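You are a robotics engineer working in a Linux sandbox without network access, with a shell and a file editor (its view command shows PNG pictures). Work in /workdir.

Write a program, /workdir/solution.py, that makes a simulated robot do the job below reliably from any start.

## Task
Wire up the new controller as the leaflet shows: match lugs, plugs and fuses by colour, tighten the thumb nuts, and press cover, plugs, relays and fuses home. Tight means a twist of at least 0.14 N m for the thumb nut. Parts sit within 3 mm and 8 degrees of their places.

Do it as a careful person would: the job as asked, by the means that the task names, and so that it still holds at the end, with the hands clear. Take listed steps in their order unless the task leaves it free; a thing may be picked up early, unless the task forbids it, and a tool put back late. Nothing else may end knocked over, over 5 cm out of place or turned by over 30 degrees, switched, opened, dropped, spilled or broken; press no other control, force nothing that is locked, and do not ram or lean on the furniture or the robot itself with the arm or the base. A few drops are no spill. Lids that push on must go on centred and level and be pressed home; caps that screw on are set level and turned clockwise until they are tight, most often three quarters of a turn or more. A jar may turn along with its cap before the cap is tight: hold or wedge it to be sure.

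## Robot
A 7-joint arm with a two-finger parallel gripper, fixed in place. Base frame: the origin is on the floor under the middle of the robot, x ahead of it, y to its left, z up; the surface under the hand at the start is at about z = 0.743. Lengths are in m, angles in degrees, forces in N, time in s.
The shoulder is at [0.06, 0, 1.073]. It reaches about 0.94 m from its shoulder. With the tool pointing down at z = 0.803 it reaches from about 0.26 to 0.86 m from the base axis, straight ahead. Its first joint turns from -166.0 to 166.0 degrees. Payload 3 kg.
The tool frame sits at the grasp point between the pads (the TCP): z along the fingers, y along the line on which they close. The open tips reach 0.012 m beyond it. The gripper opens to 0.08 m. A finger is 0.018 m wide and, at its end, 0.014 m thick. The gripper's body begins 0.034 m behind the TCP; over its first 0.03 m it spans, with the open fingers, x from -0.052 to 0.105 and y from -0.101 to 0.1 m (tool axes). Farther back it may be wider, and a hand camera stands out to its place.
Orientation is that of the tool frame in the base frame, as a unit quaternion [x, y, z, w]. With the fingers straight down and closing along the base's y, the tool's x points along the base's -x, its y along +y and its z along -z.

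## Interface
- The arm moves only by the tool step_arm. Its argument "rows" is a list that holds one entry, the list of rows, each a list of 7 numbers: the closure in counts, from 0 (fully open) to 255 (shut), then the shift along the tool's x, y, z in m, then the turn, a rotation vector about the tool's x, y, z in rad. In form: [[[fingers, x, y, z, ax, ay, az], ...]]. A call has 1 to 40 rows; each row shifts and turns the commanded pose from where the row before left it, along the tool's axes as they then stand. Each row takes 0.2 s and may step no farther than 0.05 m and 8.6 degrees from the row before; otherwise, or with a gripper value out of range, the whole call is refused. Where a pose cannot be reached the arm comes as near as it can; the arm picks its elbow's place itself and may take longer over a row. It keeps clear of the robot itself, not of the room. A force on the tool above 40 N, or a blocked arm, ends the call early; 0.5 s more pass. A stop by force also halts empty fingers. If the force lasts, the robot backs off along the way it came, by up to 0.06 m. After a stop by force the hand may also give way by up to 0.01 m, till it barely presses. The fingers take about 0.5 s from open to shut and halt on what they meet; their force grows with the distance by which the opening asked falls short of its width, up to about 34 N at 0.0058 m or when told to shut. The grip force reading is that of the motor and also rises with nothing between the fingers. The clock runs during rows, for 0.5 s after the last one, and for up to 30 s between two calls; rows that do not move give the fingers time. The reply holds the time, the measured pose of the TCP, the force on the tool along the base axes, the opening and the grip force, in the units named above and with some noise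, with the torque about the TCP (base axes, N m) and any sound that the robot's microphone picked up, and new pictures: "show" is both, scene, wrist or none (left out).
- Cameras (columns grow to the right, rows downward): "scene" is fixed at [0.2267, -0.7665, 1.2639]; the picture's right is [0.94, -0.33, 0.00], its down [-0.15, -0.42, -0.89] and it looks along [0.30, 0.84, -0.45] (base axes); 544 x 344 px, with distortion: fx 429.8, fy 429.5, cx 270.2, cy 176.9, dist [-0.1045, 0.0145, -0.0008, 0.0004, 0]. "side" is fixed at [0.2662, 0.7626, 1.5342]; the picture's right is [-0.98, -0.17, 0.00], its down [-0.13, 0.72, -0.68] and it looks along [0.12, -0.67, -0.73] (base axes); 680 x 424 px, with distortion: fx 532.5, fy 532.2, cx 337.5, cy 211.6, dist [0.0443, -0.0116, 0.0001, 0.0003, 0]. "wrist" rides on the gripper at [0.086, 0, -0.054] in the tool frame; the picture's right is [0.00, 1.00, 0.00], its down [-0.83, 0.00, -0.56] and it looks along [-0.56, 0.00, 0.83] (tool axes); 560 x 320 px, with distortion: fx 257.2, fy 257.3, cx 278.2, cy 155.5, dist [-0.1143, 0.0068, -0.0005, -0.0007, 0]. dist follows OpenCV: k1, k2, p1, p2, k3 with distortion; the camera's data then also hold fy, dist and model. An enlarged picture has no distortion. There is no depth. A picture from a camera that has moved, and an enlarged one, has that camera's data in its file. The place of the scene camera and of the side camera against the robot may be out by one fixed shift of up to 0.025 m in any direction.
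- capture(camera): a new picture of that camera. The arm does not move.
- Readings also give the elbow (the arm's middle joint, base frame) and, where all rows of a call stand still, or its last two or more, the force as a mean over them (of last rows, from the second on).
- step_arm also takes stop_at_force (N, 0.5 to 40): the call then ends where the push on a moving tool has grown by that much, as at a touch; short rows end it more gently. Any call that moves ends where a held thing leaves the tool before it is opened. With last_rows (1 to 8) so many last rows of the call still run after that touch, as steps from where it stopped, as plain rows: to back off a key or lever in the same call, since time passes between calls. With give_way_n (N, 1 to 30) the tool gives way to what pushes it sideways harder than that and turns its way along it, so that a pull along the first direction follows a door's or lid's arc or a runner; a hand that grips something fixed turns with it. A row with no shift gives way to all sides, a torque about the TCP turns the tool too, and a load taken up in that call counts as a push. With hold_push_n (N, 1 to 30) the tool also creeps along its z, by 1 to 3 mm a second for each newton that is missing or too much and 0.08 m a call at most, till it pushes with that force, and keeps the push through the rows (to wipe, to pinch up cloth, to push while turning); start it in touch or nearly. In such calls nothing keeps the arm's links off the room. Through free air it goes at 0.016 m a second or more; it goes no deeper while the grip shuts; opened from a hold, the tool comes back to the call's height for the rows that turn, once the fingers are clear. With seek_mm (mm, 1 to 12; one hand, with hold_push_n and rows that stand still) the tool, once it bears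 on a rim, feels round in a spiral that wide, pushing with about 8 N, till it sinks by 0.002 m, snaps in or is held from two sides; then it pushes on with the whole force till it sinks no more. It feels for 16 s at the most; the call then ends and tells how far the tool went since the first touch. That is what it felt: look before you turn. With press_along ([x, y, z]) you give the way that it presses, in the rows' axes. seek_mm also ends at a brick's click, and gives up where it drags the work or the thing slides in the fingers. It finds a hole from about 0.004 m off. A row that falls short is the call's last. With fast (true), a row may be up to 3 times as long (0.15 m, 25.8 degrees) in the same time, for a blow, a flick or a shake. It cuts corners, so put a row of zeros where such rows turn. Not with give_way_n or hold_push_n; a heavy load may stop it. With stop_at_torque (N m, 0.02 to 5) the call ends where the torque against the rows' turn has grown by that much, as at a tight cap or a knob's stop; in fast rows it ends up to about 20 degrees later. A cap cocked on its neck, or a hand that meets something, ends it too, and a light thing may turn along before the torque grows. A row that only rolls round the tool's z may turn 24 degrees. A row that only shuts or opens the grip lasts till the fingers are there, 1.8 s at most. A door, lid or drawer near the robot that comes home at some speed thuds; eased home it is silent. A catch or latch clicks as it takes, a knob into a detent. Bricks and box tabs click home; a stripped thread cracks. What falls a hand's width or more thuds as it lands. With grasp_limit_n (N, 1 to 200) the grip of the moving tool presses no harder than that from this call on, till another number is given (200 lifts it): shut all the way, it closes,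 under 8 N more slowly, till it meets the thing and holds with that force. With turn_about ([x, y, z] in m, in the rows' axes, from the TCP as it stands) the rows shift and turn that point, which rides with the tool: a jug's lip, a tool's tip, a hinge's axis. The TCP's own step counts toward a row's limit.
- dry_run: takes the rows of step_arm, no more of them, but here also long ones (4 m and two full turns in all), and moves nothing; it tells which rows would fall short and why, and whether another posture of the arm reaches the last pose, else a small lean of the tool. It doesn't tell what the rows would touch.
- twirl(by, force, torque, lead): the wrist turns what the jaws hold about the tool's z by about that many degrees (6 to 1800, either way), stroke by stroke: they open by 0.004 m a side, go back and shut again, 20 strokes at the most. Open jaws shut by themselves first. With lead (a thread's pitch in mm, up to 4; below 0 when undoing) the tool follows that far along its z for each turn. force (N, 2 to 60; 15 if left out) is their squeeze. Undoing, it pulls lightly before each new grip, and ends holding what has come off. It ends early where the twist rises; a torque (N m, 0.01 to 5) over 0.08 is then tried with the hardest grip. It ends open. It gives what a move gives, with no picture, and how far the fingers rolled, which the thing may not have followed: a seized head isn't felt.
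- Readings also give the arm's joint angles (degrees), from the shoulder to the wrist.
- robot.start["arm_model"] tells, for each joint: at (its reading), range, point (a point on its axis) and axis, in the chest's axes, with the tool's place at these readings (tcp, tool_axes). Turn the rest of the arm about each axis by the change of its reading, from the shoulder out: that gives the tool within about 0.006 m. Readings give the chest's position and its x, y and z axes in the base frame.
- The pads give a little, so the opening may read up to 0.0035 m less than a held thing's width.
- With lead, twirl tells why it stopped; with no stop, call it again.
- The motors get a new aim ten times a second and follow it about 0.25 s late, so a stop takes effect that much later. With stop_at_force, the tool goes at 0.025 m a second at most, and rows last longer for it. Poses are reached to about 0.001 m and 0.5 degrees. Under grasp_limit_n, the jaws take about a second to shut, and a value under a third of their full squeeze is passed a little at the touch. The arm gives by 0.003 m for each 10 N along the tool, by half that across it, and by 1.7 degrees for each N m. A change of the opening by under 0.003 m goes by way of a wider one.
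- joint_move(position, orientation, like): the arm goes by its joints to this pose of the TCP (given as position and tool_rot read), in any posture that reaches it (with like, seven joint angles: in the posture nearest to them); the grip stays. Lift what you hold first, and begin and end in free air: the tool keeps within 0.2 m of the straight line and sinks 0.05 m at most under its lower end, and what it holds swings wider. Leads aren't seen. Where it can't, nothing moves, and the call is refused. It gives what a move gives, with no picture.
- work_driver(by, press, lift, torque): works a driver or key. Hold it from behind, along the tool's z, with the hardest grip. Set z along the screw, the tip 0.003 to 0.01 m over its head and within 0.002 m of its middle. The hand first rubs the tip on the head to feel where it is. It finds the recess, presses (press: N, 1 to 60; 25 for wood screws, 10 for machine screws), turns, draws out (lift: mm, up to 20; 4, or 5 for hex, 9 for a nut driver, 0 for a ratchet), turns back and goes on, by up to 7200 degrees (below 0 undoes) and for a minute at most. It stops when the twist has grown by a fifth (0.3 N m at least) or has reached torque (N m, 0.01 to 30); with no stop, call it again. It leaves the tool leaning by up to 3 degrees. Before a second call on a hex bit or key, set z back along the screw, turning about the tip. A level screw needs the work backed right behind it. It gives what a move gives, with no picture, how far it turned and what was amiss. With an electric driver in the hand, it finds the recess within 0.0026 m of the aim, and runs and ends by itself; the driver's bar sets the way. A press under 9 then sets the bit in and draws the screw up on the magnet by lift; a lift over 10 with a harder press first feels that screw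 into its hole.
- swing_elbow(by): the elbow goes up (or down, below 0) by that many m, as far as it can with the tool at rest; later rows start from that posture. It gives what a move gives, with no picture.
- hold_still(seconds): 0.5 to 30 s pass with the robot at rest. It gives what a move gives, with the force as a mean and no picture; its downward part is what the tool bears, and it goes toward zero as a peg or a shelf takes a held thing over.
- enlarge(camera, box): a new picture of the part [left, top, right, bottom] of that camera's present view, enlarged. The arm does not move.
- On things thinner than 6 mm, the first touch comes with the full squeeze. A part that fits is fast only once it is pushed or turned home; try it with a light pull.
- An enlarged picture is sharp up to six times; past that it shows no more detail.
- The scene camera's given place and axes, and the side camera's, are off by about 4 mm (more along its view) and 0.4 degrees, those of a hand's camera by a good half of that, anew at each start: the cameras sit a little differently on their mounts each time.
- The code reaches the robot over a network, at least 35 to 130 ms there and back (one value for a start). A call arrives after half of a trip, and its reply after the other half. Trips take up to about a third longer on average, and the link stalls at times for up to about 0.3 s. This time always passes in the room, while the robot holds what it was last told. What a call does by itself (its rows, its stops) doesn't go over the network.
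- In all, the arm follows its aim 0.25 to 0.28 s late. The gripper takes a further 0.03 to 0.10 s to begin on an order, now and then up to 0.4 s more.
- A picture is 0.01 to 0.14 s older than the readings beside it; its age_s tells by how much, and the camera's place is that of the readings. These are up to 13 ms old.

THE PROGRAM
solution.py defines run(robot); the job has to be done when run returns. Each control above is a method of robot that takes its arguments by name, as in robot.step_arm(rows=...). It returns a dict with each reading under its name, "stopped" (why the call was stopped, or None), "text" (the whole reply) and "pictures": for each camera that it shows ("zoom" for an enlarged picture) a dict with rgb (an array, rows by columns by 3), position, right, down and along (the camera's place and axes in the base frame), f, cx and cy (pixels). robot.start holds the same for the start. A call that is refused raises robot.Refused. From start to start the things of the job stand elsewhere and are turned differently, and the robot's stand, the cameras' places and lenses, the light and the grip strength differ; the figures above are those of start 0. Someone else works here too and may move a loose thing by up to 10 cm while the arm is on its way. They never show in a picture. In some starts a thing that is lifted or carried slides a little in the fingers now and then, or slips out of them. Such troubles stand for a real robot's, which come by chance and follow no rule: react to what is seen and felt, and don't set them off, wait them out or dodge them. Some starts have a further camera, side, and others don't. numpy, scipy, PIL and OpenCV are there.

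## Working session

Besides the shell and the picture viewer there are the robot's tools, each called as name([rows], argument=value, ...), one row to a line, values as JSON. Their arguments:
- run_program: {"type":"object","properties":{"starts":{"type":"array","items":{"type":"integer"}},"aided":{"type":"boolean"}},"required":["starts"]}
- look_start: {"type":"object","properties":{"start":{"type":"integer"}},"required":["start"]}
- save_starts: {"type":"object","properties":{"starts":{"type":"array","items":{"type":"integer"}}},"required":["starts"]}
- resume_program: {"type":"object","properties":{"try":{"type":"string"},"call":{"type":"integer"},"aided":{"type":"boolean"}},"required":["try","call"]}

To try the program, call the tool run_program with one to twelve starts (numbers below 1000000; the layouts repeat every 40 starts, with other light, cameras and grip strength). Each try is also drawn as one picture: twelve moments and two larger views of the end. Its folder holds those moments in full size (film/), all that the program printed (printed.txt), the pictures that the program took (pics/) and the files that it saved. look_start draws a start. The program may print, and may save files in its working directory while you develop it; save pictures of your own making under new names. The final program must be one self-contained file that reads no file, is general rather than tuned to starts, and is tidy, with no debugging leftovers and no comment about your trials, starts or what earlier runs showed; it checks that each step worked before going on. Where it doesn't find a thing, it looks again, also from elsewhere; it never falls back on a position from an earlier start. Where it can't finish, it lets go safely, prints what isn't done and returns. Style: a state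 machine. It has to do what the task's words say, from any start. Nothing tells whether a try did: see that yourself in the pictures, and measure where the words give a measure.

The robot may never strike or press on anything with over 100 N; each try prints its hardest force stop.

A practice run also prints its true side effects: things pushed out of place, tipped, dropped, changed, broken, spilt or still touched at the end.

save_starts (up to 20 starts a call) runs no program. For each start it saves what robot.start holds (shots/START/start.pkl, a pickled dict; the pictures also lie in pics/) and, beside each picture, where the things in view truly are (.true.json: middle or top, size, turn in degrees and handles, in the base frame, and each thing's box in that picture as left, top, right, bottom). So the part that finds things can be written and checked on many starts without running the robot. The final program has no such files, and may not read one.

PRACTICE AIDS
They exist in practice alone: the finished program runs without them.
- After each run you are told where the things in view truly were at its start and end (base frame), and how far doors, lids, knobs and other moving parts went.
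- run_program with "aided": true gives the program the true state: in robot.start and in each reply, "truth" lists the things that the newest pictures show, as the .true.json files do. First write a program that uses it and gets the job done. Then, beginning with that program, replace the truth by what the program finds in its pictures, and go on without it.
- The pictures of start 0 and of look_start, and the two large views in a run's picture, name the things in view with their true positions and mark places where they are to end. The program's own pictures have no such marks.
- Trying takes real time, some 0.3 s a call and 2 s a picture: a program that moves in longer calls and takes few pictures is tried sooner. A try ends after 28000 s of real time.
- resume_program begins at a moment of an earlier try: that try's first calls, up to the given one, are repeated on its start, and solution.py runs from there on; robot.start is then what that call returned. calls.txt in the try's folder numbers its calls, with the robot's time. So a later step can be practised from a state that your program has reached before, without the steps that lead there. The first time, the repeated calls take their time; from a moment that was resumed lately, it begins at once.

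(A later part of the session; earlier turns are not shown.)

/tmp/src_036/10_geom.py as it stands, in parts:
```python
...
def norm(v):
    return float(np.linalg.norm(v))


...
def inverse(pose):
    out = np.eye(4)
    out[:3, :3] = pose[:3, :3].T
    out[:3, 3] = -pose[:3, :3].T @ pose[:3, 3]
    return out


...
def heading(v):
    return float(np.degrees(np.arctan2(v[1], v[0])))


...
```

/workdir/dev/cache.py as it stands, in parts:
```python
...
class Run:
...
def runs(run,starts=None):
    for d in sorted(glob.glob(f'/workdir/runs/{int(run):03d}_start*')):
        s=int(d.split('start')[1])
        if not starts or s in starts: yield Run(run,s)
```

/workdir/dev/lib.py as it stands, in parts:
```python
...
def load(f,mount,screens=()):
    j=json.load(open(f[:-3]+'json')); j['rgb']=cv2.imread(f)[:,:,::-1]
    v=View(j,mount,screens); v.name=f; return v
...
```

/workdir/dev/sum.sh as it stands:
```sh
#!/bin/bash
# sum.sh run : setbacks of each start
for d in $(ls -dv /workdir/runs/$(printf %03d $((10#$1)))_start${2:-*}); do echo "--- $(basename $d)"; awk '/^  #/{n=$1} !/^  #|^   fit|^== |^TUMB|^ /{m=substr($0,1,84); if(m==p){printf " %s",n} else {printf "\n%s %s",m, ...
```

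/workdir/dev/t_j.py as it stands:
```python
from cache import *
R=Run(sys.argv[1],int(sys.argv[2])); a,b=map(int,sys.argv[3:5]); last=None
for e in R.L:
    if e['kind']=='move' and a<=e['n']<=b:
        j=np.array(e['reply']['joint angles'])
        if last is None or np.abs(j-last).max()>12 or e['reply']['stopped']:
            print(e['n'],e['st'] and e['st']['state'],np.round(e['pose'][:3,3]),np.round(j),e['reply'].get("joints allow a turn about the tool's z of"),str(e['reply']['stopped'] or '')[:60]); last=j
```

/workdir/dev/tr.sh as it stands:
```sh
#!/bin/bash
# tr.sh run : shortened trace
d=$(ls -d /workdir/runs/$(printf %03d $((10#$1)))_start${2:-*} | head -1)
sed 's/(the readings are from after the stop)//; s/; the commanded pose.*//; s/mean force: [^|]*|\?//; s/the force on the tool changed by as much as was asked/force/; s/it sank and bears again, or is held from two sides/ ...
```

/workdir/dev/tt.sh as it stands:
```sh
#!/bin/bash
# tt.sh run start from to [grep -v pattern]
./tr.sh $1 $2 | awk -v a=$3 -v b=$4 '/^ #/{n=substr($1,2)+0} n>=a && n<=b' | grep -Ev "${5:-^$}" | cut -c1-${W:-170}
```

```bash
cd /workdir/dev; W=200 ./tt.sh 36 178 150 205 'fit |view'; python t_j.py 36 178 185 197; echo; W=200 ./tt.sh 36 161 225 250 'fit |view';  python t_j.py 36 161 230 242
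```

```text
 #150 t296 settle<run_down p[-1. -84.3 45.1] y195 l0 d[-1. -0.3 -0.1] F[-0.6 -0.1 -0.4] w27.6/0 
 #151 t297 settle<run_down p[0.6 -83.6 45.2] y195 l0 d[0.6 0.3 0.1] F[0.7 0.6 -0.4] w27.6/0 
 #152 t298 roll_to<run_down p[0.7 -82.9 44.4] y165 l0 d[0.7 1. -0.7] F[-0.3 -0.4 -0.1] w27.6/0 
 #153 t299 run_down<install p[0.7 -83.8 44.3] y165 l0 d[0.7 0.1 -0.8] F[-0.3 -1.5 0.3] w20.0/6 
 #154 t300 roll_to<run_down p[0.7 -83.8 44.3] y158 l0 d[0.7 0.1 -0.8] F[0.1 -3.3 -0.6] w20.0/6 out of reach, approached as far as the arm can: row 1 (row 1: joint 1, 7 at its end (1 is at the shoulder
 #155 t301 run_down<install p[0.7 -83. 44.3] y158 l0 d[0.7 1. -0.8] F[-0.1 -0.8 -0.1] w27.1/0 
 #156 t304 roll_to<run_down p[0.7 -82.6 44.5] y84 l0 d[0.7 1.3 -0.6] F[0.6 1.8 -0.1] w27.1/0 
 #157 t305 run_down<install p[0.2 -83.1 44.5] y83 l0 d[0.3 0.8 -0.6] F[-1.1 0.4 0.2] w19.9/6 
 #158 t308 roll_to<run_down p[-0.1 -83.6 43.8] y158 l0 d[-0.1 0.3 -1.3] F[-0.7 -3.3 0. ] w19.9/6 
 #159 t309 run_down<install p[0.2 -83.3 43.8] y158 l0 d[0.2 0.6 -1.3] F[-0.6 -0.5 -0. ] w27.2/0 
 #160 t312 roll_to<run_down p[0.8 -84. 43.9] y84 l0 d[0.8 -0. -1.2] F[-0.1 0.7 0.3] w27.2/0 
 #161 t313 run_down<install p[0.5 -83.8 44.1] y83 l0 d[0.5 0.1 -1. ] F[-0.4 0.1 0.1] w20.1/7 
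 #162 t316 roll_to<run_down p[0.4 -84.2 43.6] y157 l0 d[0.5 -0.2 -1.5] F[-3.4 1. 1. ] w20.1/7 
 #163 t317 run_down<install p[1.4 -84.1 44.4] y158 l0 d[1.4 -0.2 -0.7] F[-0.6 0.1 -0.2] w28.2/0 
 #164 t321 roll_to<run_down p[1.1 -82.9 44.7] y84 l0 d[1.2 1. -0.4] F[-0. 1.1 -0.8] w28.2/0 
 #165 t322 run_down<install p[0.6 -83.1 44.7] y83 l0 d[0.6 0.9 -0.4] F[-1.6 0.2 0.3] w19.9/7 
 #166 t325 roll_to<run_down p[0.2 -83.8 43.8] y157 l0 d[0.3 0.1 -1.3] F[-1.3 -3.1 -0.3] w19.9/7 
 #167 t326 run_down<install p[0.4 -82.7 43.9] y158 l0 d[0.4 1.2 -1.2] F[-0.1 -1.1 -0.1] w28.3/0 
 #168 t329 roll_to<run_down p[0.5 -83.7 44.7] y84 l0 d[0.5 0.3 -0.4] F[-0.4 0.4 0.1] w28.3/0 
 #169 t330 run_down<install p[0.4 -83.7 44.8] y83 l0 d[0.4 0.3 -0.3] F[-0.4 -0.3 -0.2] w19.7/6 
 #170 t333 roll_to<run_down p[0.2 -84. 44.2] y158 l0 d[0.3 -0. -0.9] F[0.3 -3.3 0. ] w19.7/6 
 #171 t334 run_down<install p[0.5 -83. 44.7] y158 l0 d[0.5 1. -0.4] F[-0. -0.5 -0.5] w27.9/0 
 #172 t337 roll_to<run_down p[0.9 -83.4 44.2] y84 l0 d[1. 0.5 -0.9] F[-0.8 -0.1 -0.7] w27.9/0 
 #173 t338 run_down<install p[0.2 -83.4 44.1] y83 l0 d[0.3 0.5 -1. ] F[-0.7 0.5 0.2] w19.9/10 
 #174 t341 roll_to<run_down p[-0.1 -83.9 43.7] y158 l0 d[-0.1 0. -1.4] F[-3.4 -0.1 0.8] w19.9/10 
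 #175 t342 run_down<install p[1.3 -83.1 44.8] y158 l0 d[1.3 0.9 -0.3] F[-0.6 -0.5 -0.7] w27.9/0 
 #176 t345 roll_to<run_down p[1. -83.6 44.6] y84 l0 d[1. 0.3 -0.5] F[-0.4 0.4 0.1] w27.9/0 
 #177 t347 run_down<install p[0.4 -83.6 44.6] y83 l0 d[0.4 0.4 -0.5] F[-1.3 0.1 0.1] w20.0/6 
 #178 t350 roll_to<run_down p[-0.1 -83.7 44.1] y158 l0 d[-0. 0.3 -1. ] F[1.4 -1.1 0.4] w20.0/7 
 #179 t350 run_down<install p[-0.1 -83.7 44.1] y158 l0 d[-0. 0.3 -1. ] F[-0. 0. 0.2] w27.7/0 
 #180 t354 roll_to<run_down p[1.3 -83.1 44.6] y84 l0 d[1.3 0.9 -0.5] F[-0.4 1. -0.1] w27.7/0 
 #181 t354 run_down<install p[0.4 -83.4 44.4] y83 l0 d[0.4 0.5 -0.7] F[-2.3 0.5 0.4] w19.5/9 
 #182 t357 roll_to<run_down p[0.4 -83.6 44. ] y-104 l0 d[0. 0. 0.] F[1.2 -1.1 -0.4] w20.0/10 stop 10: the torque grew by the amount asked
 #183 t358 run_down<install p[0.4 -83.6 44. ] y-104 l0 d[0. 0. 0.] F[-0.2 -0.3 -0. ] w27.8/0 
 #184 t360 roll_to<tighten p[0.4 -83.4 44.4] y40 l0 d[-0. 0.1 0.4] F[0.3 0.1 0.3] w27.8/0 
 #185 t361 settle<tighten p[0.1 -84. 45.7] y40 l0 d[0.1 0. 0.5] F[-0.3 0.1 -0.1] w27.8/0 
 #186 t362 tighten<install p[0.2 -84.1 45.6] y40 l0 d[0.2 -0. 0.4] F[0.1 -0.1 0. ] w19.5/7 
 #187 t364 tighten<install p[0.2 -84.1 45.6] y40 l0 d[0.3 -0.1 0.4] F[0.4 -0.5 0. ] w18.7/34 
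 #188 t368 tighten<install p[0. -84.1 45.6] y15 l0 d[0. 0. 0.] F[1.4 -0.1 0.2] w18.9/35 stop 9: the torque grew by the amount asked
 #189 t369 tighten<install p[0.1 -84. 45.6] y13 l0 d[0. 0. 0.] F[0.4 -0.4 0.9] w18.9/35 stop 3: the torque grew by the amount asked
 #190 t370 tighten<install p[0.1 -84. 45.6] y13 l0 d[0. -0. 0.] F[-0.2 -0. -0.4] w27.8/0 
 #191 t371 tighten<install p[-0.4 -84.3 66.5] y13 l0 d[-0.5 -0.4 0.9] F[-1.2 -0.5 0.7] w27.8/0 
 #194 t375 travel<straighten p[48.7 -74.9 94.5] y39 l12 d[7.2 -10.3 46.7] F[-0.3 -0.7 -0.7] w0.1/28 out of reach, approached as far as the arm can: row 6 (row 6: joint 1, 2 at its end (1 is at the sho
 #195 t376 travel<straighten p[46.7 -71.8 88.3] y48 l13 d[5.3 -7.2 40.5] F[0.1 -0.2 0.3] w0.1/27 out of reach, approached as far as the arm can: row 2 (row 2: joint 1, 2 at its end (1 is at the should
thumb nut on the black stud: the arm fell short of its goal
== recover thumb nut on the black stud (after call 195, cpu 23)
 #196 t377 let_go<let_go_safely p[46.8 -71.7 88.2] y48 l13 d[0.1 0.1 -0.1] F[0.2 -0.2 0.1] w7.7/0 
 #197 t378 let_go<let_go_safely p[46.2 -71.5 118. ] y48 l13 d[-0.6 0.3 -0.3] F[-0.4 -0. 0.2] w7.7/0 
 #198 t379 let_go_safely<recover p[46.2 -70.8 118.8] y48 l13 d[-0.6 1. 0.5] F[-0.2 0.1 0.2] w7.7/0 
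 #199 t380 let_go_safely<recover p[46.2 -70.8 118.8] y48 l13 d[-0.6 1. 0.5] F[-0. -0. 0.] w60.3/0 
== check thumb nut on the black stud (after call 199, cpu 23)
 #200 t383 travel<look_at_seat p[5.4 -83.9 111.7] y-0 l10 d[-0.7 0.1 -0.7] F[-0.1 -0.6 -0.7] w60.3/0 
 #202 t386 travel<look_at_seat p[1.9 -77.6 112.3] y70 l10 d[-0.1 0.7 -0.2] F[-0.4 0.2 -0.5] w60.3/0 
thumb nut on the black stud: it is not home yet
== plan thumb nut on the black stud (after call 203, cpu 24)
 route cost 2.6 w21/30 y135 l0 m35 -> seat y-0 l-0 m35 coil None
== approach thumb nut on the black stud (after call 203, cpu 25)
 #204 t390 travel<approach p[-1. -83.5 94.3] y135 l0 d[-0.6 0.3 0.2] F[-0.3 -1.1 0.2] w29.0/0 
== pick_up thumb nut on the black stud (after call 205, cpu 25)
185 put_in [  0. -84.  46.] [-163.  -58.  108.  151.   88.   54. -123.] [240.0, -80.0] 
188 put_in [  0. -84.  46.] [-163.  -58.  108.  151.   88.   54.  -98.] [210.0, -110.0] stopped in row 9: the torque grew by the amount asked; the c
189 put_in [  0. -84.  46.] [-163.  -58.  108.  151.   88.   54.  -96.] [210.0, -110.0] stopped in row 3: the torque grew by the amount asked; the c
192 put_in [ 54. -85. 106.] [-163.  -62.   99.  139.   64.   68.  -66.] [190.0, -140.0] 
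194 put_in [ 49. -75.  95.] [-164.  -99.   90.  139.   92.  108. -116.] [230.0, -90.0] 
197 recover [ 46. -71. 118.] [-164.  -85.   90.  140.   84.  100. -126.] [240.0, -80.0] 

 #225 t393 travel<approach p[-87.7 159. 69.8] y160 l0 d[-2. -0.7 -1.1] F[-0.6 0. 0.6] w29.7/0 
== pick_up thumb nut on the blue stud (after call 226, cpu 26)
 #227 t394 settle<reach_down p[-87.6 159.3 68.9] y160 l0 d[-1.7 -0.2 33. ] F[-0.1 -0.2 0.1] w29.7/0 out of reach, approached as far as the arm can: row 1 (row 1: the arm would meet the robot's body; s
 #228 t395 settle<reach_down p[-87.6 159.2 68.9] y160 l0 d[-1.7 -0.2 33. ] F[0.3 -0.2 -0.3] w29.7/0 out of reach, approached as far as the arm can: row 1 (row 1: the arm would meet the robot's body; s
 #229 t396 settle<reach_down p[-87.6 159.2 68.9] y160 l0 d[-1.7 -0.2 33. ] F[-0.6 0. -0.2] w29.7/0 out of reach, approached as far as the arm can: row 1 (row 1: the arm would meet the robot's body; sh
 #230 t398 touch<reach_down p[-86.2 158.5 53.2] y160 l0 d[-0.3 -0.9 32.1] F[1.3 1.3 0.1] w29.7/0 
 #231 t399 settle<reach_down p[-86.1 158.8 55.6] y160 l0 d[0.4 0.9 19.7] F[0.4 -0.2 0. ] w29.7/0 out of reach, approached as far as the arm can: row 1 (row 1: the arm would meet the robot's body; shor
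 #232 t399 settle<reach_down p[-86.9 156.2 38.6] y159 l0 d[-0.4 -1.7 2.7] F[0. 0. -0.6] w29.7/0 
 #233 t400 settle<reach_down p[-86.9 157.2 36.6] y159 l0 d[-0.4 -0.7 0.7] F[0.1 -0.6 0.3] w29.7/0 
 #234 t402 touch<reach_down p[-84.6 158.5 20.3] y159 l0 d[1.8 0.6 -0.7] F[0.3 -0.3 -0.6] w29.7/0 
 #235 t404 grasp<pick_up p[-84.7 158.5 20.3] y159 l0 d[1.7 0.6 -0.7] F[0.2 0. 0.1] w20.0/8 
 #236 t404 grasp<pick_up p[-84.7 158.5 20.3] y159 l0 d[1.7 0.6 -0.7] F[-0.2 0.3 -0.3] w19.9/14 
 #237 t406 grasp<pick_up p[-84.7 158.5 20.4] y159 l0 d[1.7 0.6 -0.6] F[0. 0.1 0. ] w19.4/30 
 #238 t407 pick_up p[-85.5 158.4 49.8] y159 l0 d[0.9 0.5 -1.2] F[0.8 -0.6 0. ] w19.4/29 
 #239 t408 travel<carry p[-85.6 158.6 49.7] y159 l0 d[-84.1 200.6 -10.9] F[-0.1 0.2 0.3] w19.4/30 out of reach, approached as far as the arm can: row 1 (row 1: the arm would meet the robot's body; sho
 #240 t410 travel<carry p[-66.3 110.9 53.9] y122 l0 d[-64.8 152.9 -6.7] F[0.6 -0. 0. ] w19.4/29 out of reach, approached as far as the arm can: row 5 (row 5: the arm would meet the robot's body; short
thumb nut on the blue stud: the arm fell short of its goal
== recover thumb nut on the blue stud (after call 240, cpu 26)
 #241 t412 touch<let_go_safely p[-65.5 112.2 22.6] y122 l0 d[0. 0. 0.] F[0.3 0.9 -0.9] w19.4/29 stop 9: force
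 #242 t413 let_go<let_go_safely p[-65.3 112.2 22.6] y122 l0 d[0.2 -0. 0. ] F[-0.1 -0.1 0.3] w27.3/0 
 #243 t414 let_go<let_go_safely p[-65.4 111.7 46.9] y122 l0 d[0.1 -0.5 -5.7] F[0.3 -0.1 0.2] w27.3/0 out of reach, approached as far as the arm can: row 3 (row 3: the arm would meet the robot's body; 
 #244 t415 let_go_safely<recover p[-65.3 111.8 46.9] y122 l0 d[0.2 -0.4 -15.1] F[-0.6 -0.3 -0.7] w27.3/0 out of reach, approached as far as the arm can: row 1 (row 1: the arm would meet the robot's bo
 #245 t416 let_go_safely<recover p[-65.4 111.8 46.9] y122 l0 d[0.1 -0.4 -15.1] F[0.1 0.2 0.1] w59.9/0 
== search thumb nut on the blue stud (after call 248, cpu 27)
 #249 t424 travel<look_around p[-68.3 109.8 243.7] y-0 l12 d[1.4 -1.1 -1.5] F[0.1 0.7 0.7] w59.9/0 
230 pick_up [-86. 159.  53.] [ 165.  -10. -136.  167.  -50.    9.  -82.] [200.0, -30.0] 
232 pick_up [-87. 156.  39.] [ 164.  -16. -139.  163.  -70.   11.  -66.] [180.0, -150.0] 
234 pick_up [-85. 159.  20.] [ 155.  -27. -133.  159.  -85.   20.  -56.] [170.0, -150.0] 
238 pick_up [-85. 158.  50.] [ 145.  -20. -120.  164.  -71.   18.  -66.] [190.0, -10.0] 
240 carry [-66. 111.  54.] [ 163.   -7. -143.  170.  -45.    6.  -57.] [0.0, 0.0] 
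241 recover [-65. 112.  23.] [ 161.  -20. -147.  162.  -81.   11.  -28.] [140.0, -180.0] stopped in row 9: the force on the tool changed by as much a
```

```bash
cd /workdir/dev; ./sum.sh 36 160 | cut -c1-200 | head -50; cat t_j.py; cat cache.py
```

```text
--- 036_start160
nut black: it is no longer where it was seen #138
nut black: stopped in row 3: the force on the tool passed its limi #230
nut black: the arm fell short of its goal #236
red lug: the arm fell short of its goal #242
nut blue: the arm fell short of its goal #363
nut green: the arm fell short of its goal #462
nut yellow: the arm fell short of its goal #583
nut red: the arm fell short of its goal #709
nut red: it is nowhere to be seen #848 #1004
SKIPPED nut red stud #1008
cover: it does not go in #1034 #1046
relay 1: stopped in row 29: the arm was blocked (arm near the robot's body); the com #1183
relay 1: it is not home yet #1192
relay 1: the arm fell short of its goal #1367 #1379 #1391 #1403 #1416 #1428 #1440 #1452 #1465 #1477 #1489 #1501 #1513 #1525 #1537 #1549 #1561 #1573 #1589 #1602 #1615 #1627 #1640 #1652
OUT OF TIME #1656
The controller is wired up. #1662
from cache import *
R=Run(sys.argv[1],int(sys.argv[2])); a,b=map(int,sys.argv[3:5]); last=None
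for e in R.L:
    if e['kind']=='move' and a<=e['n']<=b:
        j=np.array(e['reply']['joint angles'])
        if last is None or np.abs(j-last).max()>12 or e['reply']['stopped']:
            print(e['n'],e['st'] and e['st']['state'],np.round(e['pose'][:3,3]),np.round(j),e['reply'].get("joints allow a turn about the tool's z of"),str(e['reply']['stopped'] or '')[:60]); last=j
"""samples(run, where-prefix, part-substring): small cached lists of (start, state entry, view)"""
from replan import *
def mkview(e,m):
    G=e['given']
    v=View(dict(rgb=cv2.imdecode(np.frombuffer(e['png'],np.uint8),1)[:,:,::-1],f=e['f'],cx=e['centre'][0],cy=e['centre'][1],position=G[:3,3]/1000,right=G[:3,0],along=G[:3,2]),m,hand_shapes(m.to_work@inverse(e['mount']['to_work'])@e['pose'],e['width']))
    v.e=e; v.hand=e['pose']; return v
class Run:
    def __init__(s,run,start):
        s.d=f'/workdir/runs/{int(run):03d}_start{start}'; s.start=start; s.L=readlog(s.d); s.m=Mount(); s.m.__dict__.update([e for e in s.L if 'mount' in e][-1]['mount'])
        s.E={e['number']:e for e in s.L if e['kind']=='view'}
        st=None
        for e in s.L:
            if e['kind']=='state': st=e
            e['st']=st
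    def view(s,number):
        e=s.E[number]; v=mkview(e,s.m); P=allparts()
        if e['st']: v.screens+=scenery([P[k] for k in e['st']['done'] if k!=e['st']['part']])
        return v
    def at(s,n): return s.view([k for k,e in s.E.items() if e['n']<=n][-1])
    def views(s,where,part=''):
        for k,e in s.E.items():
            nx=s.E.get(k+1)
            if nx and nx['n']==e['n']+2 and nx['where']==e['where'] and np.allclose(nx['point'],e['point']) and gap(nx['pose'],e['pose'])[1]<2: continue
            if e['where'].startswith(where) and e['st'] and part in (e['st']['part'] or ''): yield s.view(k)
    def states(s,name,part=''): return [e for e in s.L if e['kind']=='state' and e['state']==name and part in (e['part'] or '')]
    def arm(s):
        r=FakeRobot(); r.start=dict(s.L[0]['start']); r.start['pictures']['wrist']['rgb']=np.zeros(s.L[0]['shape'],np.uint8)
        a=Arm(r); a.mount=s.m; return a
def runs(run,starts=None):
    for d in sorted(glob.glob(f'/workdir/runs/{int(run):03d}_start*')):
        s=int(d.split('start')[1])
        if not starts or s in starts: yield Run(run,s)
```

```bash
cd /workdir; ls runs | tail -15; ls runs/036_start160
```

```text
033_start153
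034_start42
035_start153
036_start157
036_start158
036_start159
036_start160
036_start161
036_start162
036_start164
036_start167
036_start171
036_start177
036_start178
036_start190
calls.txt
film
film.png
log.pkl
pics
printed.txt
solution.py
trace.txt
```

```bash
cd /workdir/dev; W=230 ./tt.sh 36 160 126 150 'fit |view' | cut -c1-230 | head -30; echo ...; W=260 ./tt.sh 36 160 222 250 'fit |view'; python t_j.py 36 160 100 260
```

```text
== search thumb nut on the black stud (after call 129, cpu 21)
 #130 t246 travel<look_around p[-94.8 199.9 236.5] y0 l3 d[0.6 -0.1 0.4] F[0.1 -0.5 -1. ] w19.4/0 
== plan thumb nut on the black stud (after call 136, cpu 24)
 route cost 2.7 w21/30 y227 l2 m38 -> seat y0 l0 m25 coil None
== approach thumb nut on the black stud (after call 136, cpu 24)
 #137 t259 travel<approach p[-67.4 291.2 70.8] y227 l2 d[-0.3 -0.5 0.1] F[0.1 -0.7 0.3] w29.8/0 
thumb nut on the black stud: it is no longer where it was seen
== recover thumb nut on the black stud (after call 138, cpu 24)
 #139 t260 let_go<let_go_safely p[-67.4 291.3 70.9] y227 l2 d[-0.3 -0.4 0.2] F[0.2 -0.1 -0.2] w29.8/0 
 #140 t261 let_go<let_go_safely p[-67.1 291.4 99.8] y227 l2 d[0. -0.3 -0.9] F[-0.1 -0.1 1.3] w29.8/0 
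 #141 t262 let_go_safely<recover p[-66.9 291.4 99.7] y227 l2 d[0.2 -0.3 -1. ] F[-0. 0.1 0.2] w29.8/0 
 #142 t264 let_go_safely<recover p[-67. 291.4 99.7] y227 l2 d[0.1 -0.3 -1. ] F[0.1 -0.1 0.2] w59.6/0 
...
 #222 t421 settle<tighten p[3.4 -85.4 46.3] y-80 l6 d[3.5 -1.5 1.1] F[-6.7 2.6 0.5] w28.2/3 
 #223 t424 settle<tighten p[1.9 -86.1 45.6] y178 l1 d[1.9 -2.2 0.5] F[-1. 0.6 0.2] w27.2/0 
 #224 t425 settle<tighten p[2. -85.9 45.1] y177 l1 d[2. -1.9 -0. ] F[-0.6 -0.2 0. ] w27.2/0 out of reach, approached as far as the arm can: row 1 (row 1: joint 7 at its end (1 is at the shoulder); short by 0.001 m and 4.0 degrees)
 #225 t426 tighten<install p[2.1 -84.1 45.4] y177 l1 d[2.1 -0.1 0.3] F[0.3 4. 1.1] w19.9/3 
 #226 t427 tighten<install p[2.1 -84. 45.4] y177 l1 d[2.1 0. 0.3] F[-1.1 4.4 1. ] w19.2/24 
 #227 t433 tighten<install p[1.9 -84.7 45.3] y171 l4 d[1.9 -0.7 0.2] F[-12. 18.3 14.6] w19.3/25 out of reach, approached as far as the arm can: row 17 (row 17: joint 7 at its end (1 is at the shoulder); short by 0.002 m and 4.0 degrees)
 #228 t435 tighten<install p[1.9 -84.6 45.3] y171 l4 d[1.9 -0.6 0.2] F[0.4 -0.1 0.2] w27.4/0 
 #229 t436 roll_to<tighten p[4.5 -88.7 43.3] y173 l4 d[4.5 -4.7 -1.8] F[-2. 5.5 4.9] w27.7/1 
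 #230 t437 settle<tighten p[5. -87.7 43.2] y179 l5 d[0. 0. 0.] F[-0.5 1.6 0.2] w27.3/0 stop 3: the force on the tool passed its limit at 40 N 
thumb nut on the black stud: stop 3: the force on the tool passed its limit at 40 N 
== recover thumb nut on the black stud (after call 230, cpu 31)
 #231 t438 let_go<let_go_safely p[4.9 -87.7 43.2] y179 l5 d[-0.1 -0. 0. ] F[0.2 0.6 -0.3] w27.3/0 
 #232 t439 let_go<let_go_safely p[5.4 -88.5 72. ] y179 l5 d[0.4 -0.8 -1.2] F[-0.5 0.2 0.5] w27.1/0 
 #233 t440 let_go_safely<recover p[5.6 -88.9 72.2] y179 l4 d[0.6 -1.2 -1. ] F[0.1 -0. -0.3] w27.1/0 
 #234 t441 let_go_safely<recover p[5.6 -88.9 72.2] y179 l4 d[0.6 -1.2 -1. ] F[0.2 0.1 -0.1] w60.1/0 
== check thumb nut on the black stud (after call 234, cpu 31)
 #235 t442 travel<look_at_seat p[6.7 -87.5 94.9] y179 l4 d[0.6 -3.5 -17.6] F[0.1 0.3 1. ] w60.1/0 out of reach, approached as far as the arm can: row 2 (row 2: joint 7 at its end (1 is at the shoulder); short by 0.001 m and 7.0 degrees)
 #236 t443 travel<look_at_seat p[7.7 -88.3 94.7] y179 l5 d[1.7 -4.3 -17.7] F[0.3 0.2 -0.5] w60.1/0 out of reach, approached as far as the arm can: row 1 (row 1: joint 7 at its end (1 is at the shoulder); short by 0.002 m and 8.0 degrees)
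thumb nut on the black stud: the arm fell short of its goal
== recover thumb nut on the black stud (after call 236, cpu 31)
 #237 t444 let_go<let_go_safely p[7.7 -88.3 94.7] y179 l5 d[0. -0. 0.] F[0.3 -0.2 -0. ] w60.1/0 
 #238 t445 let_go<let_go_safely p[10. -88.3 104.6] y179 l5 d[2.3 -0. -20.1] F[-0.3 0.3 -0.3] w60.1/0 out of reach, approached as far as the arm can: row 2 (row 2: joint 7 at its end (1 is at the shoulder); short by 0.01 m and 1.0 degrees)
 #239 t446 let_go_safely<recover p[10. -88.4 104.5] y179 l5 d[2.3 -0.1 -20.2] F[-0.2 -0.2 0. ] w60.1/0 
 #240 t447 let_go_safely<recover p[10. -88.4 104.5] y179 l5 d[2.3 -0.1 -20.2] F[-0.2 -0.3 0. ] w60.1/0 
red lug: the arm fell short of its goal
== recover red lug (after call 242, cpu 31)
 #243 t450 let_go<let_go_safely p[11.4 -88. 104.5] y179 l6 d[0.1 0.1 -0.1] F[0.1 -0. -0.2] w60.1/0 
 #244 t451 let_go<let_go_safely p[12. -90.9 124.6] y180 l6 d[0.7 -2.8 -10. ] F[0.2 0.8 0.7] w60.1/0 out of reach, approached as far as the arm can: row 3 (row 3: joint 7 at its end (1 is at the shoulder); short by 0.01 m and 1.0 degrees)
 #245 t452 let_go_safely<recover p[12. -90.9 124.6] y180 l6 d[0.7 -2.8 -10. ] F[0.1 0.1 0.2] w60.1/0 
 #246 t453 let_go_safely<recover p[12. -90.9 124.6] y180 l6 d[0.7 -2.8 -10. ] F[-0. -0.1 -0.1] w60.1/0 
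101 approach [235. 220.  65.] [ -5.  43.  35. 104. -38.  53. -14.] [190.0, -210.0] 
111 carry [35. 84. 48.] [-34.  20.  40. 154. -89.  14. -88.] [200.0, -120.0] 
115 put_in [35. 84. 29.] [ -31.   25.   38.  151. -100.   17.  -77.] [200.0, -130.0] stopped in row 8: it sank and bears again, or is held from t
118 check [ 55.  83. 107.] [-30.   7.  47. 150.  -2.  37.  20.] [100.0, -270.0] 
124 review [ 55.   0. 106.] [-35.   3.  42. 153.  -1.  36.   8.] [110.0, -260.0] 
130 search [-95. 200. 237.] [  2. -48.  52. 162.  42.  57.  18.] [0.0, -300.0] 
133 search [-57. 290.  98.] [-47. -28. 110. 149.  50.  29.  32.] [100.0, -280.0] 
135 search [-67. 303.  96.] [-76. -12. 136. 151.  36.  20. -70.] [210.0, -150.0] 
137 approach [-67. 291.  71.] [ -92.  -14.  151.  152.   25.   15. -190.] [340.0, -20.0] 
143 review [ 56.  83. 107.] [-82. -24. 105. 147.  40.  46. -11.] [150.0, -210.0] 
149 review [ 54. -42. 105.] [-92. -22. 100. 152.  35.  43. -24.] [160.0, -200.0] 
153 search [-134.  293.  235.] [  3. -40.  62. 153.  41.  54.  33.] [0.0, -270.0] 
156 search [-81. 221.  96.] [-34. -20.  98. 162.  47.  21.  36.] [90.0, -280.0] 
158 search [-90. 233.  96.] [-26.  -0.  80. 165.  18.  12. -57.] [210.0, -150.0] 
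160 approach [-90. 222.  70.] [  -7.    9.   48.  163.  -34.   12. -150.] [290.0, -80.0] 
164 pick_up [-91. 221.  36.] [   9.   17.   28.  158.  -58.    9. -131.] [340.0, -90.0] 
170 carry [ -0. -84.  60.] [-64.   7.  47. 168. -35.   9.  18.] [120.0, -50.0] 
172 put_in [  1. -84.  57.] [-67.   9.  50. 166. -43.  13. -10.] [140.0, -220.0] 
174 put_in [  0. -84.  50.] [-62.  12.  44. 164. -50.  13.  -4.] [210.0, -220.0] stopped in row 3: the force on the tool changed by as much a
175 put_in [ -0. -84.  49.] [ 56.  15. -46. 163.  71.  12. 120.] [0.0, -360.0] stopped in row 29: the force on the tool passed its limit at
176 put_in [ -0. -84.  49.] [ 64.  17. -52. 163.  74.  14. 118.] [0.0, -360.0] stopped in row 4: the force on the tool changed by as much a
179 put_in [ -1. -85.  45.] [ 76.  27. -63. 161.  77.  25. 118.] [0.0, -360.0] 
183 put_in [ -1. -84.  45.] [ 89.  46. -72. 160.  89.  43. 118.] [0.0, -330.0] 
185 put_in [  1. -83.  46.] [  86.   39.  -70.  160.   84.   36. -166.] [280.0, -150.0] 
187 put_in [ -1. -84.  45.] [ 89.  47. -72. 160.  89.  44. 119.] [0.0, -330.0] 
189 put_in [  1. -85.  46.] [  86.   40.  -70.  160.   85.   38. -166.] [280.0, -40.0] 
191 put_in [  1. -84.  46.] [ 90.  48. -72. 160.  89.  46. 119.] [0.0, -330.0] 
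193 put_in [  0. -83.  46.] [  89.   46.  -72.  160.   88.   44. -166.] [280.0, -40.0] 
195 put_in [ -0. -84.  45.] [ 90.  49. -72. 160.  89.  46. 120.] [0.0, -330.0] 
197 put_in [  0. -84.  46.] [  89.   46.  -72.  160.   88.   44. -166.] [280.0, -40.0] 
199 put_in [  0. -84.  45.] [ 91.  51. -73. 160.  90.  48. 119.] [0.0, -320.0] 
201 put_in [  0. -84.  46.] [  91.   52.  -73.  160.   90.   48. -166.] [280.0, -40.0] 
203 put_in [  0. -84.  45.] [ 91.  51. -73. 160.  90.  48. 119.] [0.0, -320.0] 
205 put_in [  1. -85.  47.] [  91.   51.  -73.  160.   90.   48. -167.] [280.0, -40.0] 
207 put_in [  1. -84.  46.] [ 91.  51. -73. 160.  90.  48. 119.] [0.0, -320.0] 
209 put_in [  0. -84.  46.] [  91.   51.  -73.  160.   90.   48. -166.] [280.0, -40.0] 
211 put_in [ -0. -84.  46.] [ 91.  51. -73. 160.  90.  48.  91.] [20.0, -300.0] stopped in row 13: the torque grew by the amount asked; the 
213 put_in [ -0. -84.  45.] [ 91.  51. -73. 160.  90.  48. 119.] [0.0, -330.0] 
214 put_in [ -0. -84.  46.] [ 91.  51. -73. 160.  90.  48.  -5.] [120.0, -200.0] 
215 put_in [ -1. -83.  45.] [ 91.  51. -73. 160.  91.  48.  70.] [40.0, -270.0] 
216 put_in [  0. -85.  46.] [ 91.  51. -73. 160.  90.  48.  99.] [20.0, -300.0] 
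219 put_in [  6. -86.  47.] [ 72.  24. -60. 161.  89.  22. 120.] [0.0, -320.0] 
222 put_in [  3. -85.  46.] [ 67.  21. -56. 161.  88.  19.   7.] [110.0, -210.0] 
223 put_in [  2. -86.  46.] [ 81.  33. -66. 161.  83.  29. 119.] [0.0, -360.0] 
224 put_in [  2. -86.  45.] [ 89.  47. -72. 160.  90.  43. 119.] [0.0, -320.0] 
230 put_in [  5. -88.  43.] [ 83.  37. -67. 160.  93.  33. 111.] [0.0, -320.0] stopped in row 3: the force on the tool passed its limit at 
235 check [  7. -88.  95.] [101.  55. -86. 164.  88.  54. 119.] [0.0, -350.0] 
244 recover [ 12. -91. 125.] [104.  72. -92. 164.  89.  72. 118.] [0.0, -330.0] 
248 review [ 55.  84. 107.] [107.  58. -84. 144.  68.  72. -28.] [150.0, -210.0] 
254 review [ 52. -42. 106.] [ 94.  58. -85. 148.  66.  70. -45.] [170.0, -200.0] 
258 review [ 32. -51. 107.] [ 105.   53.  -85.  157.   64.   50. -107.] [230.0, -150.0] 
260 search [-60. -87. 236.] [ 124.   78. -126.  173.   55.   80.  -50.] [170.0, -40.0] 
```

```bash
cd /workdir/dev; cat > t_boards.py <<'E'
from cache import *
import json
for s in range(40):
    d=f'/workdir/shots/{s}/pics'
    fs=sorted(glob.glob(d+'/*.true.json'))
    got=None
    for f in fs:
        J=json.load(open(f))
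        L=J if isinstance(J,list) else J.get('things',J)
        if s==0 and f==fs[0]: print(str(J)[:600])
    break
for r in (36,):
    for R in runs(r):
        B=inverse(R.m.to_work); print(r,R.start,R.start%40,np.round(B[:3,3]),round(heading(B[:3,0])))
E
python t_boards.py; ls /workdir/shots | wc -l; cat /workdir/src/40_site.py | head -90
```

```text
{'time_s': 0.0, 'things': [{'name': 'red power lug', 'centre': [0.617, 0.283, 0.749], 'size': [0.054, 0.016, 0.011], 'yaw': -115.0, 'tilt': 0, 'foot_top_z': [0.743, 0.754], 'box': [278, 162, 283, 171]}, {'name': 'yellow power lug', 'centre': [0.568, 0.274, 0.748], 'size': [0.054, 0.016, 0.011], 'yaw': -90.0, 'tilt': 0, 'foot_top_z': [0.743, 0.754], 'box': [261, 166, 269, 174]}, {'name': 'green power lug', 'centre': [0.51, 0.258, 0.748], 'size': [0.054, 0.016, 0.011], 'yaw': -90.0, 'tilt': 0, 'foot_top_z': [0.743, 0.754], 'box': [243, 171, 252, 180]}, {'name': 'blue power lug', 'centre': [0.471
36 157 37 [442. 371. 743.] 45
36 158 38 [407. 194. 743.] 45
36 159 39 [442. 301. 743.] 45
36 160 0 [375.  50. 743.] 0
36 161 1 [375.  50. 743.] 0
36 162 2 [301. 300. 743.] 45
36 164 4 [407. 407. 743.] 45
36 167 7 [371. 230. 743.] 45
36 171 11 [336. 336. 743.] 45
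36 177 17 [407. 336. 743.] 45
36 178 18 [ 230. -300.  743.] -45
36 190 30 [442. 230. 743.] 45
40
# --------------------------------------------------------------------------- finding the board

def spot_board(view, middle, reach):
    """The board's rough pose in the base frame, and the share of its landmarks that agree."""
    plan = Plan((middle[0], middle[1], SURFACE_HEIGHT + 16), reach, 4.0)
    pose, share = plan.match(view, LANDMARKS, np.arange(0, 360, 2.5))[0]
    return lifted(pose, -16), share


def rough_board_poses(arm):
    """Guesses at the board's pose: from the fixed cameras, then from the hand looking around."""
    for name, picture in arm.robot.start["pictures"].items():
        if name != "wrist":
            view = View(picture, Mount())
            view.mount.cast = grey_balance(view.rgb)
            yield spot_board(view, (0, 0), 1000)
    for bearing in (0, 45, 90, 0, -45, -90):
        arm.mount.to_work = shift(0, 0, -SURFACE_HEIGHT)
        spot = apply(turn(Z, bearing), (450, 0, 0))
        arm.travel(arm.viewpoint(spot, bearing, 25, 460), height=300)
        view = arm.look(spot, 1100, exact=False)
        arm.mount.to_work = np.eye(4)
        arm.mount.cast = grey_balance(view.rgb)
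        yield spot_board(view, spot, 600)


def register_board(matches, mount, spread):
    """Fits the board's pose and the camera's mount to the board's edges as matched in several views."""
    to_work, error, scale = mount.to_work, untwist(mount.error), mount.scale

    def errors(change):
        mount.to_work = twist([*change[:3], 0, 0, change[3]]) @ to_work
        mount.error, mount.scale = twist(error + change[4:10]), scale + change[10] / 100
        return np.concatenate([m.errors(np.eye(4)) for m in matches])

    def prior(change):
        return np.r_[(error + change[4:10]) / (1.0, 1.0, 1.5, 0.1, 0.1, 0.1), (100 * (scale - 1) + change[10]) / 0.1]

    errors(robust_step(errors, 11, np.concatenate([m.weight for m in matches]), spread, prior))


def match_board(view):
    """The board's edges in one view, found without trusting the camera's place to better than a few millimetres."""
    pose = likeliest(BOARD, slides(view, 7), view)
    pose, _ = fit(BOARD, pose, [view], (4, 4, 4, 0.3, 0.3, 1), (3.0, 2.0, 1.4, 1.0, 0.7))
    match = EdgeMatch(view, BOARD, pose, 2.5)
    match.weight *= np.abs(match.errors(pose)) < 1.2
    return match


def locate_board(arm, rough):
    """Looks at the board from several sides and sets the board frame. Tells whether the views agree."""
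    mount = arm.mount
    mount.to_work, mount.error, mount.scale = inverse(rough), np.eye(4), 1.0
    middle = np.array([0.0, -80.0, 15.0])
    outlook = arm.viewpoint(middle, 0, 30, 340)
    arm.travel(outlook, height=max(outlook[2, 3], arm.pose[2, 3]))
    wide = arm.look(middle, 520)
    mount.cast, mount.to_work = grey_balance(wide.rgb), np.eye(4)
    better, share = spot_board(wide, rough[:2, 3], 400)
    mount.to_work = inverse(better if share > 0.65 else rough)
    if share <= 0.65:
        return False
    matches = [match_board(wide)]
    for point, yaw, lean, distance, field in (((10, 0, 15), 0, 45, 220, 260), ((12, 95, 20), -75, 0, 160, 140),
                                              ((5, -190, 20), 0, -8, 180, 190), ((5, -200, 20), 90, 0, 160, 160),
                                              ((12, 95, 20), 105, 30, 170, 140)):
        register_board(matches, mount, 5.0)
        pose = arm.viewpoint(np.array(point, float), yaw, lean, distance)
        if arm.margin(pose) > 3:
            arm.travel(pose, height=80)
            matches.append(match_board(arm.look(point, field)))
    register_board(matches, mount, 5.0)
    for reach in (3, 2, 2):
        matches = [EdgeMatch(m.view, BOARD, np.eye(4), reach) for m in matches]
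        register_board(matches, mount, 0.5)
    agreed = sum(agreement([m], np.eye(4), 0.3) > 0.4 for m in matches)
    return agreed >= max(4, len(matches) - 1)
```

```bash
cd /workdir/dev; cat > t_short.py <<'E'
from cache import *
import json,re,collections
R=Run(36,160)
for e in R.L:
    if e['kind']=='move' and e['n'] in (227,235):
        for k,v in e['reply'].items():
            if k not in('text',): print('  ',k,':',v)
print(R.L[0]['start']['arm_model']['range'])
out=[]
for s in range(40):
    for f in sorted(glob.glob(f'/workdir/shots/{s}/pics/*.true.json')):
        J=json.load(open(f))['things']
        t=[t for t in J if 'board' in t['name'] or 'plate' in t['name'] or 'block' in t['name']]
        if t: out.append((s,t[0]['name'],t[0]['centre'][:2],t[0]['yaw'])); break
for o in out[:3]: print(o)
print([ (o[0],round(1000*(np.cos(np.radians(a))*o[2][0]+np.sin(np.radians(a))*o[2][1]))) for o in out for a in [round(np.degrees(np.arctan2(o[2][1],o[2][0]))/45)*45 if o[0] in (0,1,18) else 45]])
E
python t_short.py
```

```text
   stopped : None
   clock : 433.3
   position : [0.3768, -0.0345, 0.7883]
   tool_rot : [0.996, -0.08, 0.033, -0.016]
   wrist_force : [-12.0, 18.3, 14.6]
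   torque : [0.24, 0.17, 0.11]
   width : 0.0193
   finger_force : 25.1
   joint angles : [83.5, 36.5, -68.5, 160.9, 91.6, 33.7, 119.6]
   elbow : [0.159, 0.2012, 1.3076]
   out of reach, approached as far as the arm can : row 17 (row 17: joint 7 at its end (1 is at the shoulder); short by 0.002 m and 4.0 degrees)
   joints allow a turn about the tool's z of : [0.0, -330.0]
   chest position : [-0.0006, 0.0006, 1.0729]
   chest axes : [[1.0, 0.0, 0.0005], [0.0, 1.0, -0.0008], [-0.0005, 0.0008, 1.0]]
   stops so far : 1, the hardest at 40 N
   stopped : None
   clock : 442.4
   position : [0.3816, -0.0373, 0.8379]
   tool_rot : [0.999, -0.008, 0.038, -0.008]
   wrist_force : [0.1, 0.3, 1.0]
   torque : [0.02, -0.02, -0.01]
   width : 0.0601
   finger_force : 0.0
   joint angles : [101.4, 55.4, -86.4, 164.0, 87.7, 54.5, 118.9]
   elbow : [0.0891, 0.2756, 1.2458]
   out of reach, approached as far as the arm can : row 2 (row 2: joint 7 at its end (1 is at the shoulder); short by 0.001 m and 7.0 degrees)
   joints allow a turn about the tool's z of : [0.0, -350.0]
   chest position : [-0.0002, 0.0001, 1.073]
   chest axes : [[1.0, 0.0001, 0.0], [-0.0001, 1.0, 0.0], [0.0, 0.0, 1.0]]
   stops so far : 2, the hardest at 40 N
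[[-164.0, 164.0], [-99.0, 99.0], [-164.0, 164.0], [6.0, 174.0], [-164.0, 164.0], [-33.0, 179.0], [-209.0, 119.0]]
[]
```

```bash
cd /workdir/dev; cat > t_lay.py <<'E'
import json,glob,numpy as np
for s in range(40):
    T={}
    for f in sorted(glob.glob(f'/workdir/shots/{s}/pics/*.true.json')):
        for t in json.load(open(f))['things']: T.setdefault(t['name'],[]).append(t)
    if s==0: print(list(T))
    c=[v[0] for k,v in T.items() if 'controller' in k]
    nuts=[np.hypot(*t['centre'][:2]) for k,v in T.items() if 'nut' in k for t in v]
    print(s,c and (c[0]['centre'],c[0]['yaw']),nuts and round(min(nuts),3),end=' | ')
E
python t_lay.py; cat > t_flip.py <<'E'
from cache import *
for R in runs(sys.argv[1]):
    M=[e for e in R.L if e['kind']=='move']
    fl=collections.Counter((e['st'] and e['st']['part'] or '-').replace('thumb nut on the','nut').replace(' stud','') for e in M if abs(e['reply']['joint angles'][2])>80)
    sh=collections.Counter(re.sub(r'.*\(row \d+: ([^;(]*).*',r'\1',v) for e in M for k,v in e['reply'].items() if k.startswith('out of reach'))
    B=inverse(R.m.to_work)
    print(R.start,round(norm(B[:2,3])),'flipped',dict(fl),'\n      short',dict(sh))
E
python t_flip.py 36
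```

```text
['red power lug', 'yellow power lug', 'green power lug', 'blue power lug', 'black power lug', 'thumb nut', 'terminal cover', 'white throttle plug', 'orange hall plug', 'purple brake plug', 'power relay']
0 [] 0.297 | 1 [] 0.357 | 2 [] 0.328 | 3 [] 0.441 | 4 [] 0.498 | 5 [] 0.383 | 6 [] 0.383 | 7 [] 0.337 | 8 [] 0.329 | 9 [] 0.369 | 10 [] 0.381 | 11 [] 0.407 | 12 [] 0.488 | 13 [] 0.363 | 14 [] 0.397 | 15 [] 0.465 | 16 [] 0.39 | 17 [] 0.439 | 18 [] 0.312 | 19 [] 0.378 | 20 [] 0.374 | 21 [] 0.388 | 22 [] 0.406 | 23 [] 0.47 | 24 [] 0.365 | 25 [] 0.375 | 26 [] 0.395 | 27 [] 0.515 | 28 [] 0.431 | 29 [] 0.33 | 30 [] 0.373 | 31 [] 0.378 | 32 [] 0.379 | 33 [] 0.418 | 34 [] 0.345 | 35 [] 0.466 | 36 [] 0.445 | 37 [] 0.482 | 38 [] 0.333 | 39 [] 0.435 | 157 577 flipped {'orange fuse': 1} 
      short {}
158 451 flipped {'yellow lug': 204, 'nut black': 73, 'nut blue': 99, 'nut green': 76, 'nut red': 2, 'relay 1': 6, 'relay 2': 4, 'green fuse': 3, 'orange fuse': 4} 
      short {'joint 3, 7 at its end ': 3}
159 534 flipped {'relay 2': 77, 'green fuse': 3} 
      short {}
160 378 flipped {'-': 1, 'nut black': 70, 'red lug': 4, 'nut blue': 2, 'nut green': 2, 'nut yellow': 1, 'nut red': 39, 'cover': 3, 'relay 1': 66, 'relay 2': 10, 'green fuse': 21, 'orange fuse': 3} 
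      short {'joint 7 at its end ': 13, 'joint 2, 4 at its end ': 12, "the arm would meet the robot's body": 180, 'joint 1 at its end ': 6, 'joint 4 at its end ': 4}
161 378 flipped {'-': 1, 'nut black': 3, 'nut blue': 29, 'purple plug': 1, 'relay 1': 8, 'relay 2': 8, 'green fuse': 5, 'orange fuse': 28, 'cover': 5} 
      short {'joint 7 at its end ': 1, "the arm would meet the robot's body": 11, 'joint 4 at its end ': 6}
162 425 flipped {'green lug': 5, 'nut black': 58, 'nut blue': 1, 'cover': 2, 'relay 2': 4, 'orange fuse': 3} 
      short {}
164 575 flipped {'orange fuse': 1} 
      short {}
167 437 flipped {'black lug': 20, 'blue lug': 24, 'relay 1': 4, 'green fuse': 3, 'orange fuse': 1, 'cover': 5} 
      short {}
171 475 flipped {'relay 2': 5, 'orange fuse': 3} 
      short {}
177 527 flipped {'yellow lug': 144, 'nut black': 4, 'relay 2': 5} 
      short {'the arm is stretched': 1}
178 378 flipped {'nut black': 208, 'nut blue': 82, 'nut green': 78, 'nut yellow': 79, 'nut red': 105, 'cover': 2, 'relay 1': 1, 'relay 2': 4, 'green fuse': 1, 'orange fuse': 2} 
      short {'joint 1, 7 at its end ': 12, 'joint 1, 2 at its end ': 11, 'joint 2, 7 at its end ': 3, 'joint 7 at its end ': 4, 'joint 2, 4 at its end ': 4, 'joint 4, 7 at its end ': 4, 'joint 1, 3, 4, 7 at its end ': 4, 'joint 4 at its end ': 5, 'joint 1, 3, 7 at its end ': 2, 'joint 2, 4, 7 at its end ': 2}
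190 498 flipped {'nut black': 81, 'nut blue': 75, 'nut green': 77, 'nut yellow': 79, 'nut red': 62, 'cover': 5, 'green fuse': 4} 
      short {}
```

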